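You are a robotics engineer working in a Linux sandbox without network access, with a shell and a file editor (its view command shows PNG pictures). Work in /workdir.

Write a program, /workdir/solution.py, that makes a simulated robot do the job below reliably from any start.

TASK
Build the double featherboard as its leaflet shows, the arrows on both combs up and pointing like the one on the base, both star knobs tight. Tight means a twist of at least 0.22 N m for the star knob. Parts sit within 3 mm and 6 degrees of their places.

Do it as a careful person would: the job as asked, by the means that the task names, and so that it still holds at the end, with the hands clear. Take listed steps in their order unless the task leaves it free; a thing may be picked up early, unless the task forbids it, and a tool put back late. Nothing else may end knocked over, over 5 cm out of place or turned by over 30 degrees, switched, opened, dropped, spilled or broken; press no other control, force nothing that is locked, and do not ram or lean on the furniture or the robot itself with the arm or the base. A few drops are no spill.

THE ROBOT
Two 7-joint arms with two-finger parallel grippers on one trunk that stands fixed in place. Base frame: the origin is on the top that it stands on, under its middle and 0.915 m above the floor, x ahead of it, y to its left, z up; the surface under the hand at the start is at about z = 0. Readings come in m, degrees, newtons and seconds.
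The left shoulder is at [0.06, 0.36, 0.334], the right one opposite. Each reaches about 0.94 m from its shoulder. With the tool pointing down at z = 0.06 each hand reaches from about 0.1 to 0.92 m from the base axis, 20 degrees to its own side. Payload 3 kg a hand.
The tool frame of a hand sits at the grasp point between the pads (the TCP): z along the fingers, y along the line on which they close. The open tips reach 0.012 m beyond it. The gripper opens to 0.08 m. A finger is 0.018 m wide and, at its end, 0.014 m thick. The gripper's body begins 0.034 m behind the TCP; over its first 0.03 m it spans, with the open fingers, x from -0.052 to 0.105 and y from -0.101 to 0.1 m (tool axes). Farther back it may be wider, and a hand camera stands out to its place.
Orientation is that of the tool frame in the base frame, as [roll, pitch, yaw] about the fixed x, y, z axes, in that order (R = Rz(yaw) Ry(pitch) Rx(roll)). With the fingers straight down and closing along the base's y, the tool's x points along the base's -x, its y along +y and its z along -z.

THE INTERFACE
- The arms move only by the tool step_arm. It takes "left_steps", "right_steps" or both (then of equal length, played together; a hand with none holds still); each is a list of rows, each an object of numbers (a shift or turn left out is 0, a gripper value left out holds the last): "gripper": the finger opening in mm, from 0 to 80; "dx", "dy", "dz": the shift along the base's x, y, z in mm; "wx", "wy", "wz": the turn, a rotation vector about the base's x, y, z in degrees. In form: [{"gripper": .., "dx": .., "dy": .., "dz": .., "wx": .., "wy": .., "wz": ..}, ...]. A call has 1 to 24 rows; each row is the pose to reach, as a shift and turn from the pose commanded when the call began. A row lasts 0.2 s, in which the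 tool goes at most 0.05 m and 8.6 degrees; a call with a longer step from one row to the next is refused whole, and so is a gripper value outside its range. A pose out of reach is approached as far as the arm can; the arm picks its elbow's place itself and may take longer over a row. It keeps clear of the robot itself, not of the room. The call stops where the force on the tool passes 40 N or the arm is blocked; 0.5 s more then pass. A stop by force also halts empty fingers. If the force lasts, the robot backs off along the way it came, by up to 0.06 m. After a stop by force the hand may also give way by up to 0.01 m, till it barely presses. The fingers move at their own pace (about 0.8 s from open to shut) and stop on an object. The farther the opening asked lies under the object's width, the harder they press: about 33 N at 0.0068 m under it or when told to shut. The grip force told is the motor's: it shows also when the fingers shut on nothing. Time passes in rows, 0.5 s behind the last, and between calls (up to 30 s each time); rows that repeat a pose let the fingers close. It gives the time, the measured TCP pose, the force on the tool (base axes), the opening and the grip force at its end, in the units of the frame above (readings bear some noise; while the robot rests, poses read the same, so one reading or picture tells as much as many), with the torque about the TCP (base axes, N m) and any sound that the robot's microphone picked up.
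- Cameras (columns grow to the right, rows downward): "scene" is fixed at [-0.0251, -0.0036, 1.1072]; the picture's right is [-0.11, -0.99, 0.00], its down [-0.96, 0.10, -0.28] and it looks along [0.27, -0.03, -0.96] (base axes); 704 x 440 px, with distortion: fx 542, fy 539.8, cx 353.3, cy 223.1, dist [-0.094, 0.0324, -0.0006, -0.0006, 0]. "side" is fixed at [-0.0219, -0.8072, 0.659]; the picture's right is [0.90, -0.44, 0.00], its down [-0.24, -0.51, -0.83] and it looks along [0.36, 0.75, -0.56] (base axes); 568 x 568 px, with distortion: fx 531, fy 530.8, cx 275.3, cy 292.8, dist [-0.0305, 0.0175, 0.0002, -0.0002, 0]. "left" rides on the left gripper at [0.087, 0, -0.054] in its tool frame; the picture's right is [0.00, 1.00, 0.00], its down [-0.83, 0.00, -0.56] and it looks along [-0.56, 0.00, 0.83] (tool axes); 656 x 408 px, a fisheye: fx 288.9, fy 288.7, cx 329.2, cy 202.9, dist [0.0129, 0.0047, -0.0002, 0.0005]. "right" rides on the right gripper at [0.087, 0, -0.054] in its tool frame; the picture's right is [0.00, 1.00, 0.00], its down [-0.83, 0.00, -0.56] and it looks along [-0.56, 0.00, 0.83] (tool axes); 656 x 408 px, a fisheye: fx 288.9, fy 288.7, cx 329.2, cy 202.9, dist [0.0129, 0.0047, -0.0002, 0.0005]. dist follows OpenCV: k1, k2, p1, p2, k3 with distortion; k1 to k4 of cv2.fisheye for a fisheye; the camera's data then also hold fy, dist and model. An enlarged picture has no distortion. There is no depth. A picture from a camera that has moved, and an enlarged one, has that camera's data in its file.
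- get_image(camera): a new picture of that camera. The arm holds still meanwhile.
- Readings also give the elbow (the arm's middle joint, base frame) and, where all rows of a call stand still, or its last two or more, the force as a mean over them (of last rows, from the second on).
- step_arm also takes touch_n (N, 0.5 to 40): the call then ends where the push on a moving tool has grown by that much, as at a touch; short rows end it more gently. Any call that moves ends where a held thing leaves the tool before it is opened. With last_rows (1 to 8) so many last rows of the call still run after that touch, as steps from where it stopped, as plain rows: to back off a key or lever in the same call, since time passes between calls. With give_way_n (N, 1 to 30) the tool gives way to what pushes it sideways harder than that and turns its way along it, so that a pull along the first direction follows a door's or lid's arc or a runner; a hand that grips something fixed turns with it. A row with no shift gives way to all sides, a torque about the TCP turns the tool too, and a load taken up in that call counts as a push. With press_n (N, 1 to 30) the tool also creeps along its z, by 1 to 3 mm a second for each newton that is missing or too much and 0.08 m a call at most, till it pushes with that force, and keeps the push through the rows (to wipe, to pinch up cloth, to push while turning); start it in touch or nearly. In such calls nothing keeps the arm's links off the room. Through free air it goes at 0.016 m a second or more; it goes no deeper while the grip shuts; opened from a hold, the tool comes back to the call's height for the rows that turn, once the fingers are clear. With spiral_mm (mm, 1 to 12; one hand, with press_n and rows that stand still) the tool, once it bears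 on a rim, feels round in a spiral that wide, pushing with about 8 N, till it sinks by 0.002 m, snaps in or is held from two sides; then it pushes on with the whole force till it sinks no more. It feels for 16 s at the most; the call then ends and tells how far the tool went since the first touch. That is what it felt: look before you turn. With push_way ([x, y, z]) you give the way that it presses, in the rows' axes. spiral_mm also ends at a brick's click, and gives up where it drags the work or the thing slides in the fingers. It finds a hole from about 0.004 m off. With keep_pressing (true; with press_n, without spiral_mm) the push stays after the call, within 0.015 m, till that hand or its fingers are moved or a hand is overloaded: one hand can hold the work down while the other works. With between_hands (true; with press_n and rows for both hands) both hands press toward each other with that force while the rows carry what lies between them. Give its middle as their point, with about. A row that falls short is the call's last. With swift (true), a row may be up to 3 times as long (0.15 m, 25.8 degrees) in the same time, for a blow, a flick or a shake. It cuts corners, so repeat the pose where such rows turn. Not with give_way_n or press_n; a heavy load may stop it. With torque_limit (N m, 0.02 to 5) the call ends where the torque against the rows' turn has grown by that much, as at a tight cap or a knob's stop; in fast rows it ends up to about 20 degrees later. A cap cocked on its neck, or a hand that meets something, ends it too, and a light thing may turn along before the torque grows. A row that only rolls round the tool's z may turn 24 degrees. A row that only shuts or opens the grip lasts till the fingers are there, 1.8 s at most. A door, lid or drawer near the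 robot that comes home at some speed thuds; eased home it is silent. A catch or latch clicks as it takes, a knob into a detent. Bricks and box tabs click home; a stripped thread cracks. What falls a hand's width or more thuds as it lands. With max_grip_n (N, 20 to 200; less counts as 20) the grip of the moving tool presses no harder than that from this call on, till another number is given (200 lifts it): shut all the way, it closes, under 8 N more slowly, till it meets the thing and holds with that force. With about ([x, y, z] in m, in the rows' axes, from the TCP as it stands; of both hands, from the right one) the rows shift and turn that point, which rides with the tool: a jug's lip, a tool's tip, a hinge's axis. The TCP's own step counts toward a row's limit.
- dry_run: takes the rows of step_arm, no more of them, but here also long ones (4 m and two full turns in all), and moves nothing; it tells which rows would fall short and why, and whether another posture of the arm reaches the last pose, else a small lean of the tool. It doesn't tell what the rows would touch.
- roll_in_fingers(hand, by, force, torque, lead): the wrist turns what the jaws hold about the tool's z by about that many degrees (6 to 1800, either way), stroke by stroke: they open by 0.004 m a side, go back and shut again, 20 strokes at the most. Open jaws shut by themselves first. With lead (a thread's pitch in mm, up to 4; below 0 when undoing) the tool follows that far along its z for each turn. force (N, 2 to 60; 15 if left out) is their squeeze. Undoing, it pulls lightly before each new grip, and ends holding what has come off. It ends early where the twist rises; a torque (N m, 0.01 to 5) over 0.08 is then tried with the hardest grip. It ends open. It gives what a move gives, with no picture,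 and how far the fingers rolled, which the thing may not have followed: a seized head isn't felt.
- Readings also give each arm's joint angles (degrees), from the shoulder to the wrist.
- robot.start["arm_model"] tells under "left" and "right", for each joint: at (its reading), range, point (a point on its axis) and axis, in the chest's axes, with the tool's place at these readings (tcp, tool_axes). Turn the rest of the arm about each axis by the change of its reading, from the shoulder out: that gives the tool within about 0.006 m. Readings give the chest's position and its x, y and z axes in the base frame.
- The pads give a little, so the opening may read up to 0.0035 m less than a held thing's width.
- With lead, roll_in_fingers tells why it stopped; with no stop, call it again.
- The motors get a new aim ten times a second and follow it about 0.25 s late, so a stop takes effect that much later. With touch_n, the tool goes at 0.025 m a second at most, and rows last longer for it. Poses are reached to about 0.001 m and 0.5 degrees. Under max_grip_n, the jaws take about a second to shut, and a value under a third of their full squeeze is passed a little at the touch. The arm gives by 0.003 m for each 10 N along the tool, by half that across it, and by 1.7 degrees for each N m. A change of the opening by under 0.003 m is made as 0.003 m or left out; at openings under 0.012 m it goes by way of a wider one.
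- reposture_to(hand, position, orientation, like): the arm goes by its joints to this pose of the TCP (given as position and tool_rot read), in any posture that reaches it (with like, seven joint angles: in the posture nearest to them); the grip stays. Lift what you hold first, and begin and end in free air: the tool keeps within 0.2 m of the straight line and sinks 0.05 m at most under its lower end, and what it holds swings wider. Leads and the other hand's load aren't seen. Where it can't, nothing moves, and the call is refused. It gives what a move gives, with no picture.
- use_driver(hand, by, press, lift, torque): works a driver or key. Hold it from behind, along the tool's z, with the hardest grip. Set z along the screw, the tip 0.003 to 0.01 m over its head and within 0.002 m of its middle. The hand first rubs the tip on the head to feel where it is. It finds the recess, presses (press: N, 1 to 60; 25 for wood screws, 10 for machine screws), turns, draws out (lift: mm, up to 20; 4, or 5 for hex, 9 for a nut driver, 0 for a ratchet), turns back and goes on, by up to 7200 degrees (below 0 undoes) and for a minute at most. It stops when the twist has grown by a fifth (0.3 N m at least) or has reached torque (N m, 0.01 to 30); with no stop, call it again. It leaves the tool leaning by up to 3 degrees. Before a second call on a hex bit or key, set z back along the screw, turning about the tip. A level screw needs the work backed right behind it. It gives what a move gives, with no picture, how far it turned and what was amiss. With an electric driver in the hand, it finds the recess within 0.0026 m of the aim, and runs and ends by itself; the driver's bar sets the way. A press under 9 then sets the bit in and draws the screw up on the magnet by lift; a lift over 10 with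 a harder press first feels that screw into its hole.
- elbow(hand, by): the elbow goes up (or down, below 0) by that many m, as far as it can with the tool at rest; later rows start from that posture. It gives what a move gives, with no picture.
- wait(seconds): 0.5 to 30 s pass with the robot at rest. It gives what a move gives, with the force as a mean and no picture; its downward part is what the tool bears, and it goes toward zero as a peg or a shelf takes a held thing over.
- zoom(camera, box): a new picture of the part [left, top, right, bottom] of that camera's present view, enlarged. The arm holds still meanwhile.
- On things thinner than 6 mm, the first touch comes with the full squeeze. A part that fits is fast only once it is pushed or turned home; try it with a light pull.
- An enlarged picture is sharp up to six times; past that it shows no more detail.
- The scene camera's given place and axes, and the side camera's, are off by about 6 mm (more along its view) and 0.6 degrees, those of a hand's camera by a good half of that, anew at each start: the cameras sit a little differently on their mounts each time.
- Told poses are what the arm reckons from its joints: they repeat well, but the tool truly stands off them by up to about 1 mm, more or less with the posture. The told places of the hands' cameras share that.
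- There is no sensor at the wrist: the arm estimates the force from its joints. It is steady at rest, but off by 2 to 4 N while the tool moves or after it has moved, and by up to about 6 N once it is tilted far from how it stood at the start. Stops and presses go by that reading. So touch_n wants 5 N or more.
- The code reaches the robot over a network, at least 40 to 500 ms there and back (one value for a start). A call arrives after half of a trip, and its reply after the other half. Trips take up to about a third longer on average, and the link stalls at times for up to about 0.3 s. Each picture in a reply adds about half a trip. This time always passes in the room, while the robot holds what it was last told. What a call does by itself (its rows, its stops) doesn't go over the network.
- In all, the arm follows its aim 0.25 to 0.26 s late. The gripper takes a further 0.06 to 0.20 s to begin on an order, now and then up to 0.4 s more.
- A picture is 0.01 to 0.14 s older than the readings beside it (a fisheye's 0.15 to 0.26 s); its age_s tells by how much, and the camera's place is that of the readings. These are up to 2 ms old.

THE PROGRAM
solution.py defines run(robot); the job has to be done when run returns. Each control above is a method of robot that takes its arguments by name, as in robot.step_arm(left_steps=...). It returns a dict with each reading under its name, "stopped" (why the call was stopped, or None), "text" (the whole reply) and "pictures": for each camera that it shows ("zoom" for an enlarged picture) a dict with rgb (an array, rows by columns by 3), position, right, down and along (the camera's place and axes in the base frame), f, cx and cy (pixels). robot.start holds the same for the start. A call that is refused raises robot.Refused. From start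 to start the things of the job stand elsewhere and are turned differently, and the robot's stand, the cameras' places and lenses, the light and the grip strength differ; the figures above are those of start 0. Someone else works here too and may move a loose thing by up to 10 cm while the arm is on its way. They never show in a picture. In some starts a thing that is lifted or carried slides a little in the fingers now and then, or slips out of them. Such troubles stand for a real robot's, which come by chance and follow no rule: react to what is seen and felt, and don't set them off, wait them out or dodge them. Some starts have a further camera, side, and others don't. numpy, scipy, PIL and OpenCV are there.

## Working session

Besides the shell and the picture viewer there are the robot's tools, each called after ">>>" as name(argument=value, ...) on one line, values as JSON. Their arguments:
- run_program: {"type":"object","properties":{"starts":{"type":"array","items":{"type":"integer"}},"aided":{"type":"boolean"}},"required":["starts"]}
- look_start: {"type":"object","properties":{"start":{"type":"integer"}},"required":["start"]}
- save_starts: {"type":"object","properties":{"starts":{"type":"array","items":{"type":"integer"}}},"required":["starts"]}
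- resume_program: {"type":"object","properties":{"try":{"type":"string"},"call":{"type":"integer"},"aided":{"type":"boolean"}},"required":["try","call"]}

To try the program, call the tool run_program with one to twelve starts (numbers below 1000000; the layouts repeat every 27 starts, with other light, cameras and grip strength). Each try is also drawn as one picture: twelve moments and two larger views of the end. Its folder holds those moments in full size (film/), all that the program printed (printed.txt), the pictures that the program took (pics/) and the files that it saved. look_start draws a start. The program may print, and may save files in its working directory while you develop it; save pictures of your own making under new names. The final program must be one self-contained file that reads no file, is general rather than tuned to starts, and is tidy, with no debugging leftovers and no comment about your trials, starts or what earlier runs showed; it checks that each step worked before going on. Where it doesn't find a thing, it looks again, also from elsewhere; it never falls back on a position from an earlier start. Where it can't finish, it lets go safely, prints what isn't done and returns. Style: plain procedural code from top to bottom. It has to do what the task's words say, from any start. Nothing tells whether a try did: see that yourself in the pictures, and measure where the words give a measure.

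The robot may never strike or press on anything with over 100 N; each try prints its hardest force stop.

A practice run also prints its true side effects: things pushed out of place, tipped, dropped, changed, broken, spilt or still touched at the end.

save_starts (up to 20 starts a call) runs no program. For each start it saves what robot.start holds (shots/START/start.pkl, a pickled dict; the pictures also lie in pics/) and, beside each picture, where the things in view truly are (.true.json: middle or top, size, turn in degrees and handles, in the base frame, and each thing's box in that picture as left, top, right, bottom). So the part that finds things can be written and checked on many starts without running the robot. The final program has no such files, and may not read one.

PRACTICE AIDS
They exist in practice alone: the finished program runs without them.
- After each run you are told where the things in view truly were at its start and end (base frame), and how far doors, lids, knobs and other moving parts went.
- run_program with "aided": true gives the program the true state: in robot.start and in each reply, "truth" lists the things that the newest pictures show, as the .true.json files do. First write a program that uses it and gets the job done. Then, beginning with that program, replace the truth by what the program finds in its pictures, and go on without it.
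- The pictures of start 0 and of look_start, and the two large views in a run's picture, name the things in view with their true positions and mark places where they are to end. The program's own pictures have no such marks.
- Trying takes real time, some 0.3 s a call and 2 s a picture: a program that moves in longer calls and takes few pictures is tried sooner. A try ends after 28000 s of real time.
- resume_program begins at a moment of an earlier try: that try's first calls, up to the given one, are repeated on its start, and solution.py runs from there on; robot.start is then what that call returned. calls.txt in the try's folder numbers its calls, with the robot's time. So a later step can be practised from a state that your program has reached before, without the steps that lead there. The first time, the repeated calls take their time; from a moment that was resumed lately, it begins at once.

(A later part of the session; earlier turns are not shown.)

View /workdir/viz/a.png

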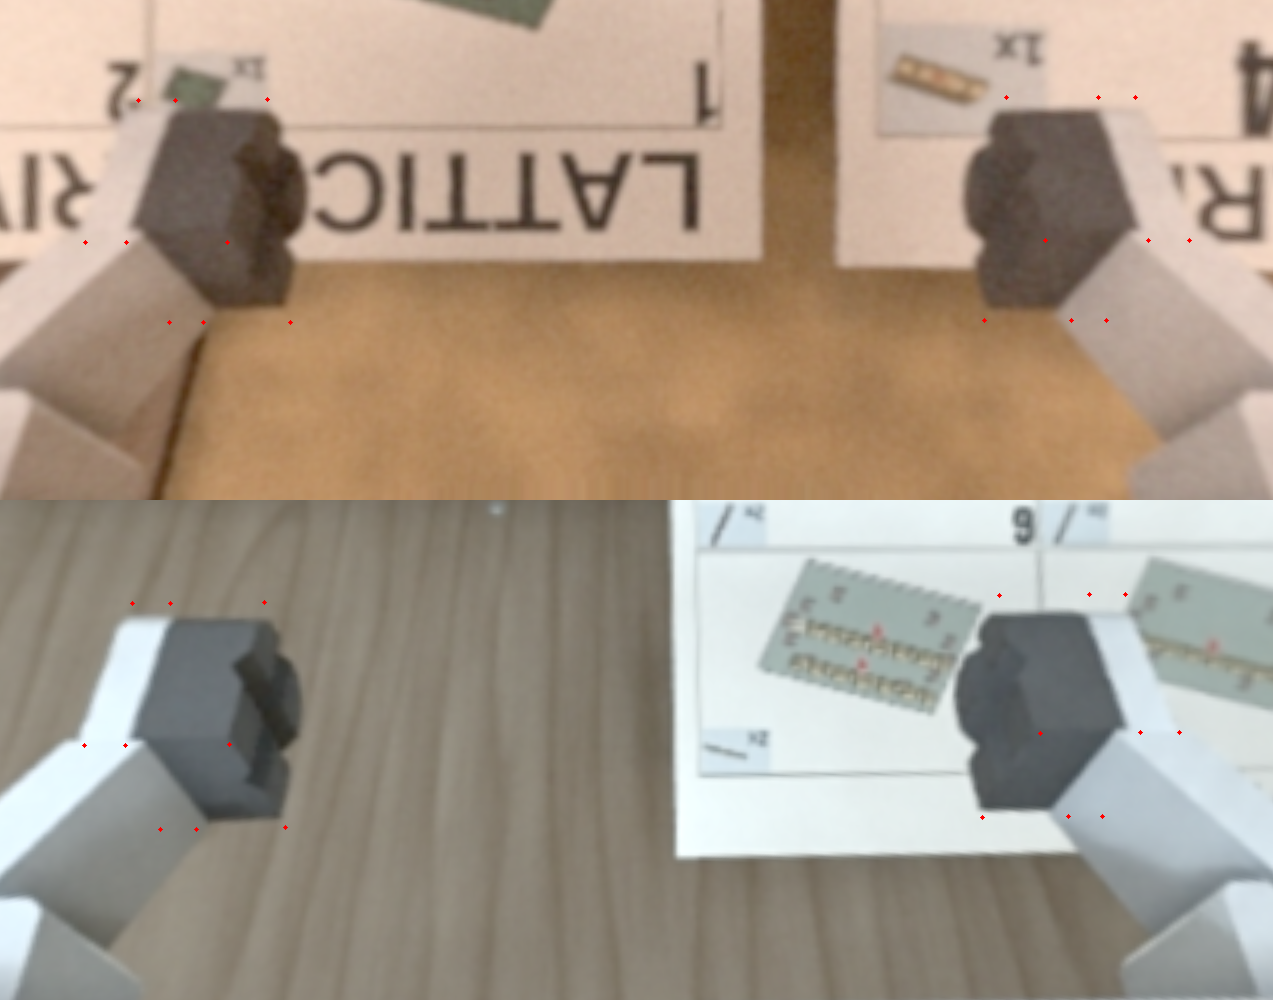

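```bash
cd /workdir && ls && cat build.py && wc -l src/* && cat src/a_head.py src/b_arm.py
```

```text
__pycache__
build.py
core.py
dev.py
dims.py
dims2.py
dims3.py
exp
fit0.pkl
fit1.pkl
grid.py
kin.py
lib.py
mont.py
pics
runs
shots
solution.py
src
start0
viz
import glob,sys
def build(extra='',out='/workdir/solution.py',skip=()):
    s=''.join(open(f).read() for f in sorted(glob.glob('/workdir/src/[a-y]_*.py')) if not any(k in f for k in skip))
    s=s.rstrip('\n')+'\n'
    open(out,'w').write(s+('\n\n'+extra if extra else ''))
if __name__=='__main__':
    build(open(sys.argv[1]).read() if len(sys.argv)>1 else '')
    build('','/workdir/core.py')
   79 src/a_head.py
  345 src/b_arm.py
  104 src/c_shapes.py
  208 src/d_see.py
   27 src/e_room.py
   48 src/f_look.py
  811 total
"""Builds the double featherboard: comb, two spacers, comb, two washers, two star knobs."""
import types

import cv2
import numpy as np
from scipy import ndimage
from scipy.spatial.transform import Rotation

HANDS = ("left", "right")
UP = np.array([0.0, 0.0, 1.0])

# What the program knows at the moment: the robot, its last reply and the things it has seen.
now = types.SimpleNamespace()


class Trouble(Exception):
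    """A step did not go as planned."""


# ---------------------------------------------------------------- geometry

def turn(axis, degrees):
    return Rotation.from_rotvec(unit(axis) * np.radians(degrees)).as_matrix()


def unit(v):
    v = np.asarray(v, float)
    return v / np.maximum(np.linalg.norm(v, axis=-1, keepdims=True), 1e-12)


def pose(position=(0, 0, 0), axes=np.eye(3)):
    T = np.eye(4)
    T[:3, :3], T[:3, 3] = axes, position
    return T


def inverse(T):
    return pose(-T[:3, :3].T @ T[:3, 3], T[:3, :3].T)


def apply(T, points):
    return np.asarray(points, float) @ T[:3, :3].T + T[:3, 3]


def shifted(T, by):
    return pose(T[:3, 3] + by, T[:3, :3])


def nudge(step):
    """The pose for a small step: three shifts, then a rotation vector in radians."""
    return pose(step[:3], Rotation.from_rotvec(step[3:]).as_matrix())


def angle(a, b):
    return np.degrees(np.arccos(np.clip(unit(a) @ unit(b), -1, 1)))


def heading(v):
    return np.degrees(np.arctan2(v[1], v[0]))


def tool_axes(yaw, lean=0.0):
    """Fingers down. At yaw 0 the camera is on the robot's side; a lean above 0 lowers it."""
    return turn(UP, yaw) @ np.diag([-1.0, 1.0, -1.0]) @ turn([0, 1, 0], -lean)


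def block(centre, size, axes=np.eye(3)):
    return pose(centre, axes), np.asarray(size, float) / 2


def distance_to_blocks(points, blocks):
    """For each point, its distance to the nearest block (below 0 inside one)."""
    least = np.full(points.shape[:-1], 9.0)
    for T, half in blocks:
        d = np.abs((points - T[:3, 3]) @ T[:3, :3]) - half
        outside = np.sqrt((np.maximum(d, 0) ** 2).sum(-1))
        least = np.minimum(least, outside + np.minimum(d.max(-1), 0))
    return least


# ---------------------------------------------------------------- the arms

SHOULDER = {"left": np.array([0.06, 0.36, 0.334]), "right": np.array([0.06, -0.36, 0.334])}
MIRROR = {"left": -1.0, "right": 1.0}
JOINT_LOW = np.array([-164.0, -99, -164, 6, -164, -33, -209])
JOINT_HIGH = np.array([164.0, 99, 164, 174, 164, 179, 119])
JOINT_WEIGHT = np.array([1.0, 1.0, 0.8, 1.0, 0.7, 0.7, 0.3])
UPPER_ARM = np.array([0.0825, 0, 0.316])
FOREARM = np.array([-0.0825, 0, 0.384])
WRIST = np.array([-0.088, 0, 0.207])
FINGERTIP = 0.012

# Balls that cover the links: frame, x, y, z, radius. The first six stay near the shoulder.
LINK_BALLS = np.array(
    [[0, 0, y, 0, 0.07] for y in (-0.065, 0.065)]
    + [[1, 0, 0, z, 0.07] for z in (0.06, 0.13, 0.2)] + [[1, 0.03, 0, 0.26, 0.075]]
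    + [[2, 0, y, 0, 0.068] for y in (-0.055, 0.055)]
    + [[2, -0.05, 0, 0.05, 0.08], [2, -0.0825, 0, 0.11, 0.07], [2, -0.0825, 0, 0.17, 0.07]]
    + [[3, 0, y, z, 0.055] for y in (-0.06, 0.06) for z in (-0.15, -0.075, 0)]
    + [[4, 0, 0, 0, 0.06], [4, -0.045, 0, 0, 0.06], [4, -0.088, 0, -0.025, 0.058], [4, -0.088, 0, 0.03, 0.058]])


def hand_balls(opening):
    """Balls that cover the gripper, in the tool frame: x, y, z, radius."""
    balls = [[0, 0, -0.125, 0.048], [0.05, 0, -0.085, 0.012], [-0.041, 0, -0.072, 0.017]]
    balls += [[0.092, y, -0.066, 0.017] for y in (-0.007, 0.007)]
    balls += [[x, y, -0.05, 0.005] for x in (-0.048, -0.035) for y in (-0.012, 0, 0.012)]
    balls += [[x, y, -0.125, 0.024] for x in (-0.02, 0.02) for y in (-0.068, 0.068)]
    balls += [[0, y, z, r] for y in (-0.072, -0.036, 0, 0.036, 0.072) for z, r in ((-0.085, 0.03), (-0.06, 0.027))]
    balls += [[x, y, -0.043, 0.009] for x in (-0.011, 0.011) for y in np.linspace(-0.092, 0.092, 11)]
    for side in (-1, 1):
        balls += [[x, side * (opening / 2 + y), z, 0.003] for x in (-0.006, 0.006)
                  for y in (0.003, 0.011) for z in (-0.003, FINGERTIP - 0.003)]
        balls += [[0, side * (opening / 2 + 0.013), -0.012, 0.009], [0, side * (opening / 2 + 0.018), -0.026, 0.011]]
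    return np.array(balls)


def about_z(a):
    c, s, o = np.cos(a), np.sin(a), np.zeros_like(a)
    return np.stack([c, -s, o, s, c, o, o, o, o + 1], -1).reshape(-1, 3, 3)


def about_y(a):
    c, s, o = np.cos(a), np.sin(a), np.zeros_like(a)
    return np.stack([c, o, s, o, o + 1, o, -s, o, c], -1).reshape(-1, 3, 3)


def link_frames(hand, postures):
    """Origins and axes of shoulder, upper arm, elbow, forearm, wrist and tool for each posture."""
    q, m = np.radians(np.atleast_2d(postures)), MIRROR[hand]
    R0 = about_z(m * q[:, 0])
    R1 = R0 @ about_y(q[:, 1]) @ about_z(m * q[:, 2])
    R2 = R1 @ about_y(q[:, 3])
    R3 = R2 @ about_z(m * q[:, 4])
    R4 = R3 @ about_y(q[:, 5])
    R5 = R4 @ about_z(m * q[:, 6])
    shoulder = np.tile(SHOULDER[hand], (len(q), 1))
    elbow = shoulder + R1 @ UPPER_ARM
    wrist = elbow + R2 @ FOREARM
    return (np.stack([shoulder, shoulder, elbow, wrist, wrist, wrist + R4 @ WRIST], 1),
            np.stack([R0, R1, R2, R3, R4, R5], 1))


def tool_at(hand, posture):
    origins, axes = link_frames(hand, posture)
    return pose(origins[0, 5], axes[0, 5])


def postures_for(hand, T, margin=3.0, step=1.5):
    """All postures that put the tool at T, solved in closed form for each angle of the last joint."""
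    m = MIRROR[hand]
    q7 = np.radians(np.arange(JOINT_LOW[6], JOINT_HIGH[6], step))
    R4 = T[:3, :3] @ about_z(-m * q7)
    reach = T[:3, 3] - R4 @ WRIST - SHOULDER[hand]
    a, b = np.linalg.norm(UPPER_ARM), np.linalg.norm(FOREARM)
    bend = ((reach ** 2).sum(1) - a * a - b * b) / (2 * a * b)
    q4 = np.arccos(np.clip(bend, -1, 1)) + np.arcsin(UPPER_ARM[0] / a) - np.arcsin(FOREARM[0] / b)
    in_forearm = about_y(-q4) @ UPPER_ARM + FOREARM
    in_wrist = np.einsum("nji,nj->ni", R4, reach)
    sine = -in_wrist[:, 1] / in_forearm[:, 0]
    ok = (np.abs(bend) < 0.97) & (np.abs(sine) < 1)
    q7, q4, in_forearm, in_wrist, sine, R4 = (v[ok] for v in (q7, q4, in_forearm, in_wrist, sine, R4))
    found = []
    for q5 in (np.arcsin(sine), np.pi - np.arcsin(sine)):
        q6 = np.arctan2(np.cos(q5) * in_forearm[:, 0], in_forearm[:, 2]) - np.arctan2(in_wrist[:, 0], in_wrist[:, 2])
        R1 = R4 @ about_y(-q6) @ about_z(-q5) @ about_y(-q4)
        for s in (1, -1):
            q1 = np.arctan2(s * R1[:, 1, 2], s * R1[:, 0, 2])
            q2 = s * np.arccos(np.clip(R1[:, 2, 2], -1, 1))
            q3 = np.arctan2(s * R1[:, 2, 1], -s * R1[:, 2, 0])
            found.append(np.stack([m * q1, q2, m * q3, q4, m * q5, q6, q7], 1))
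    middle = (JOINT_LOW + JOINT_HIGH) / 2
    q = (np.degrees(np.concatenate(found)) - middle + 180) % 360 - 180 + middle
    return q[((q > JOINT_LOW + margin) & (q < JOINT_HIGH - margin)).all(1)]


def arm_balls(hand, postures, tool_balls):
    """Centres (posture, ball, xyz) and radii of the balls on the links, then of those on the tool."""
    origins, axes = link_frames(hand, postures)
    balls = np.vstack([LINK_BALLS, np.c_[np.full(len(tool_balls), 5), tool_balls]])
    frame = balls[:, 0].astype(int)
    return origins[:, frame] + np.einsum("nbij,bj->nbi", axes[:, frame], balls[:, 1:4]), balls[:, 4]


def other(hand):
    return HANDS[1 - HANDS.index(hand)]


def column_gap(hand, points):
    """Distance from points to the column that carries an arm."""
    aside = np.linalg.norm(points[..., :2] - SHOULDER[hand][:2], axis=-1)
    radius = np.interp(points[..., 2], [0.02, 0.06, 0.14, 0.25], [0.085, 0.068, 0.06, 0.07])
    return np.hypot(np.maximum(aside - radius, 0), np.maximum(points[..., 2] - 0.35, 0))


def arm_clearance(hand, postures, tool_balls, blocks, mind_other=True):
    """For each posture, the room that its links and that its tool have, as two arrays."""
    centres, radii = arm_balls(hand, postures, tool_balls)
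    gap = np.minimum(distance_to_blocks(centres, blocks), column_gap(other(hand), centres))
    n = len(LINK_BALLS)
    gap[:, 11:] = np.minimum(gap[:, 11:], column_gap(hand, centres[:, 11:]))
    if mind_other:
        theirs, their_radii = arm_balls(other(hand), joints(other(hand)), tool_cover(other(hand)))
        big = their_radii > 0.01
        theirs, their_radii = theirs[0, big], their_radii[big]
        square = (centres ** 2).sum(-1)[..., None] + (theirs ** 2).sum(-1) - 2 * centres @ theirs.T
        gap = np.minimum(gap, (np.sqrt(np.maximum(square, 0)) - their_radii).min(-1))
    own = np.linalg.norm(centres[:, n:, None] - centres[:, None, :6], axis=-1) - radii[:6]
    gap[:, n:] = np.minimum(gap[:, n:], own.min(-1))
    gap -= radii
    return gap[:, :n].min(1), gap[:, n:].min(1)


def tool_clearance(T, tool_balls, blocks):
    centres = apply(T, tool_balls[:, :3])
    gap = np.minimum(distance_to_blocks(centres, blocks), np.minimum(*(column_gap(h, centres) for h in HANDS)))
    return (gap - tool_balls[:, 3]).min()


def posture_cost(hand, postures):
    """Low for easy postures: the elbow high, the wrist unflipped, the joints far from their limits."""
    slack = np.minimum(postures - JOINT_LOW, JOINT_HIGH - postures)
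    elbow = link_frames(hand, postures)[0][:, 2]
    return (4 * np.maximum(0, 15 - slack).sum(1) + 600 * np.maximum(0, 0.58 - elbow[:, 2])
            + 0.25 * np.abs(postures[:, [0, 2, 4]]).sum(1))


def joint_distance(a, b):
    return np.linalg.norm((a - b) * JOINT_WEIGHT, axis=-1)


def best_posture(hand, stations, tool_balls, blocks, near=None, mind_other=False):
    """The easiest posture at the first pose from which the arm can go on through the further ones.

    Returns its cost and the posture, or None if there is none.
    """
    chain = [postures_for(hand, stations[0])]
    for T in stations[1:]:
        further = postures_for(hand, T, margin=2.0)
        if not len(further) or not len(chain[0]):
            return None
        apart = joint_distance(chain[-1][:, None], further[None])
        chain.append(further[apart.argmin(1)])
        chain = [q[apart.min(1) < 40] for q in chain]
    if not len(chain[0]):
        return None
    cost = np.mean([posture_cost(hand, q) for q in chain], 0)
    if near is not None:
        cost = cost + 0.4 * joint_distance(chain[0], near)
    order = np.argsort(cost)
    for batch in (order[:24:4], order[24::8]):
        if len(batch):
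            room = np.min([arm_clearance(hand, q[batch], tool_balls, blocks, mind_other)[0] for q in chain], 0)
            total = np.where(room > 0.012, cost[batch] + 2000 * np.maximum(0, 0.04 - room), np.inf)
            if np.isfinite(total.min()):
                return total.min(), chain[0][batch[total.argmin()]]
    return None


# ---------------------------------------------------------------- moving

def command(name, **arguments):
    now.reply = getattr(now.robot, name)(**arguments)
    return now.reply


def joints(hand):
    return np.array(now.reply[hand + "_joint angles"], float)


def tool(hand):
    axes = Rotation.from_euler("xyz", now.reply[hand + "_tool_rot"], degrees=True).as_matrix()
    return pose(now.reply[hand + "_position"], axes)


def opening(hand):
    return now.reply[hand + "_opening"]


def force(hand):
    return np.array(now.reply[hand + "_force"], float)


def tool_cover(hand):
    """Balls that cover the gripper and what it holds."""
    balls, held = hand_balls(opening(hand)), now.held[hand]
    if held is None:
        return balls
    cover = SHAPES[held.kind].balls
    return np.vstack([balls, np.c_[apply(held.T, cover[:, :3]), cover[:, 3]]])


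def leg_is_free(hand, a, b, balls, blocks, ends):
    """Whether the straight way between two postures is clear; near the ends it may be as tight as there."""
    way = np.linspace(a, b, int(joint_distance(a, b) / 2.5) + 3)
    links, tool_gap = arm_clearance(hand, way, balls, blocks)
    tcp = link_frames(hand, way)[0][:, 5]
    need_links, need_tool = np.full(len(way), 0.015), np.full(len(way), 0.025)
    for posture, link_room, tool_room in ends:
        away = joint_distance(way, posture)
        need_links = np.minimum(need_links, link_room - 0.003 + 0.0002 * away)
        need_tool = np.minimum(need_tool, tool_room - 0.002 + 0.0004 * away)
    return (links > need_links).all() and (tool_gap > need_tool).all() and tcp[:, 2].max() < 0.62


def raised(hand, posture, by):
    options = postures_for(hand, shifted(tool_at(hand, posture), by))
    return options[[joint_distance(options, posture).argmin()]] if len(options) else np.empty((0, 7))


def plan_way(hand, goal, blocks):
    """Postures that lead from the present one to the goal, found by growing a tree from each end."""
    start, balls = joints(hand), tool_cover(hand)
    ends = [(q, *(gap[0] for gap in arm_clearance(hand, q, balls, blocks))) for q in (start, goal)]

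    def free(a, b):
        return leg_is_free(hand, a, b, balls, blocks, ends)

    if free(start, goal):
        return [goal]
    trees = [[[start]], [[goal]]]
    tries = [(side, q) for lift in (0.05, 0.1, 0.18) for side in (0, 1) for q in raised(hand, trees[side][0][0], lift * UP)]
    for k in range(400):
        spread = (12 + k / 8) / JOINT_WEIGHT ** 0.5
        q = start + (goal - start) * now.random.random() + now.random.normal(size=7) * spread
        tries.append((k % 2, np.clip(q, JOINT_LOW + 5, JOINT_HIGH - 5)))
    for side, q in tries:
        if min(gap[0] for gap in arm_clearance(hand, q, balls, blocks)) < 0.015:
            continue
        branch = min(trees[side], key=lambda way: joint_distance(way[-1], q))
        if not free(branch[-1], q):
            continue
        trees[side].append(branch + [q])
        for meeting in sorted(trees[1 - side], key=lambda way: joint_distance(way[-1], q))[:3]:
            if free(q, meeting[-1]):
                way = (branch + [q] + meeting[::-1])[::1 - 2 * side]
                short = [0]
                while short[-1] < len(way) - 1:
                    i = short[-1]
                    short.append(next(j for j in range(len(way) - 1, i, -1) if j == i + 1 or free(way[i], way[j])))
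                return [way[i] for i in short[1:]]
    raise Trouble(f"the {hand} arm finds no clear way")


def split_leg(hand, a, b):
    """Cuts a leg into pieces in which the tool stays near the straight line and hardly sinks."""
    tcp = link_frames(hand, np.linspace(a, b, 11))[0][:, 5]
    stray = np.linalg.norm(tcp - np.linspace(tcp[0], tcp[-1], 11), axis=1).max()
    sink = min(tcp[0, 2], tcp[-1, 2]) - tcp[:, 2].min()
    if stray < 0.1 and sink < 0.025:
        return [b]
    return split_leg(hand, a, (a + b) / 2) + split_leg(hand, (a + b) / 2, b)


def reposture(hand, posture):
    """Goes by the joints to a posture; a way that the robot refuses as a whole is taken in halves."""
    T, start = tool_at(hand, posture), joints(hand)
    angles = Rotation.from_matrix(T[:3, :3]).as_euler("xyz", degrees=True)
    try:
        command("reposture_to", hand=hand, position=T[:3, 3].tolist(), orientation=angles.tolist(), like=posture.tolist())
    except now.robot.Refused as refusal:
        if joint_distance(start, posture) < 12:
            raise Trouble(f"the {hand} arm refuses a posture: {refusal}")
        reposture(hand, (start + posture) / 2)
        reposture(hand, posture)
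    if now.reply["stopped"]:
        raise Trouble(now.reply["stopped"])


def travel(hand, posture):
    """Takes the arm through free air to a posture; the other arm makes room if it has to."""
    blocks = obstacles()
    way = np.linspace(joints(hand), posture, 12)
    balls = tool_cover(hand)
    if not now.parked[other(hand)] and now.free_to_park[other(hand)]:
        if min(gap.min() for gap in arm_clearance(hand, way, balls, [])) < 0.04:
            park(other(hand))
    now.parked[hand] = False
    for goal in plan_way(hand, posture, blocks):
        for q in split_leg(hand, joints(hand), goal):
            reposture(hand, q)


def go_to(hand, stations):
    """Travels to the first of these poses, in a posture that also suits the further ones."""
    found = best_posture(hand, stations, tool_cover(hand), obstacles(), near=joints(hand))
    if found is None:
        raise Trouble(f"the {hand} hand cannot reach {stations[0][:3, 3].round(3)}")
    travel(hand, found[1])


def park(hand):
    """Puts the hand high up on its own side."""
    side = -MIRROR[hand]
    wall = now.board[1, 3] + WALL_ASIDE
    y = min(0.42, wall - 0.16) if hand == "left" else -0.5
    now.free_to_park[hand] = False
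    try:
        go_to(hand, [pose([0.42, y, 0.36], tool_axes(side * 0))])
    finally:
        now.free_to_park[hand] = True
    now.parked[hand] = True


def slide(hand, T, stride=0.02, grip=None, rest=0, **options):
    """Moves the tool to T on a straight line. Returns why it stopped early, or None."""
    now.parked[hand] = False
    while True:
        here = tool(hand)
        shift = T[:3, 3] - here[:3, 3]
        spin = Rotation.from_matrix(T[:3, :3] @ here[:3, :3].T).as_rotvec(degrees=True)
        count = int(max(np.linalg.norm(shift) / stride, np.linalg.norm(spin) / 6)) + 1
        shares = [min(1.0, k / count) for k in range(1, count + rest + 1)][:24]
        rows = [dict(zip(("dx", "dy", "dz", "wx", "wy", "wz"), (np.r_[1000 * shift, spin] * s).tolist())) for s in shares]
        if grip is not None:
            rows[0]["gripper"] = 1000 * float(grip)
        command("step_arm", **{hand + "_steps": rows}, **options)
        if now.reply["stopped"] or shares[-1] == 1.0:
            return now.reply["stopped"]


def set_grip(hand, width, **options):
    command("step_arm", **{hand + "_steps": [{"gripper": 1000 * float(width)}]}, **options)
```

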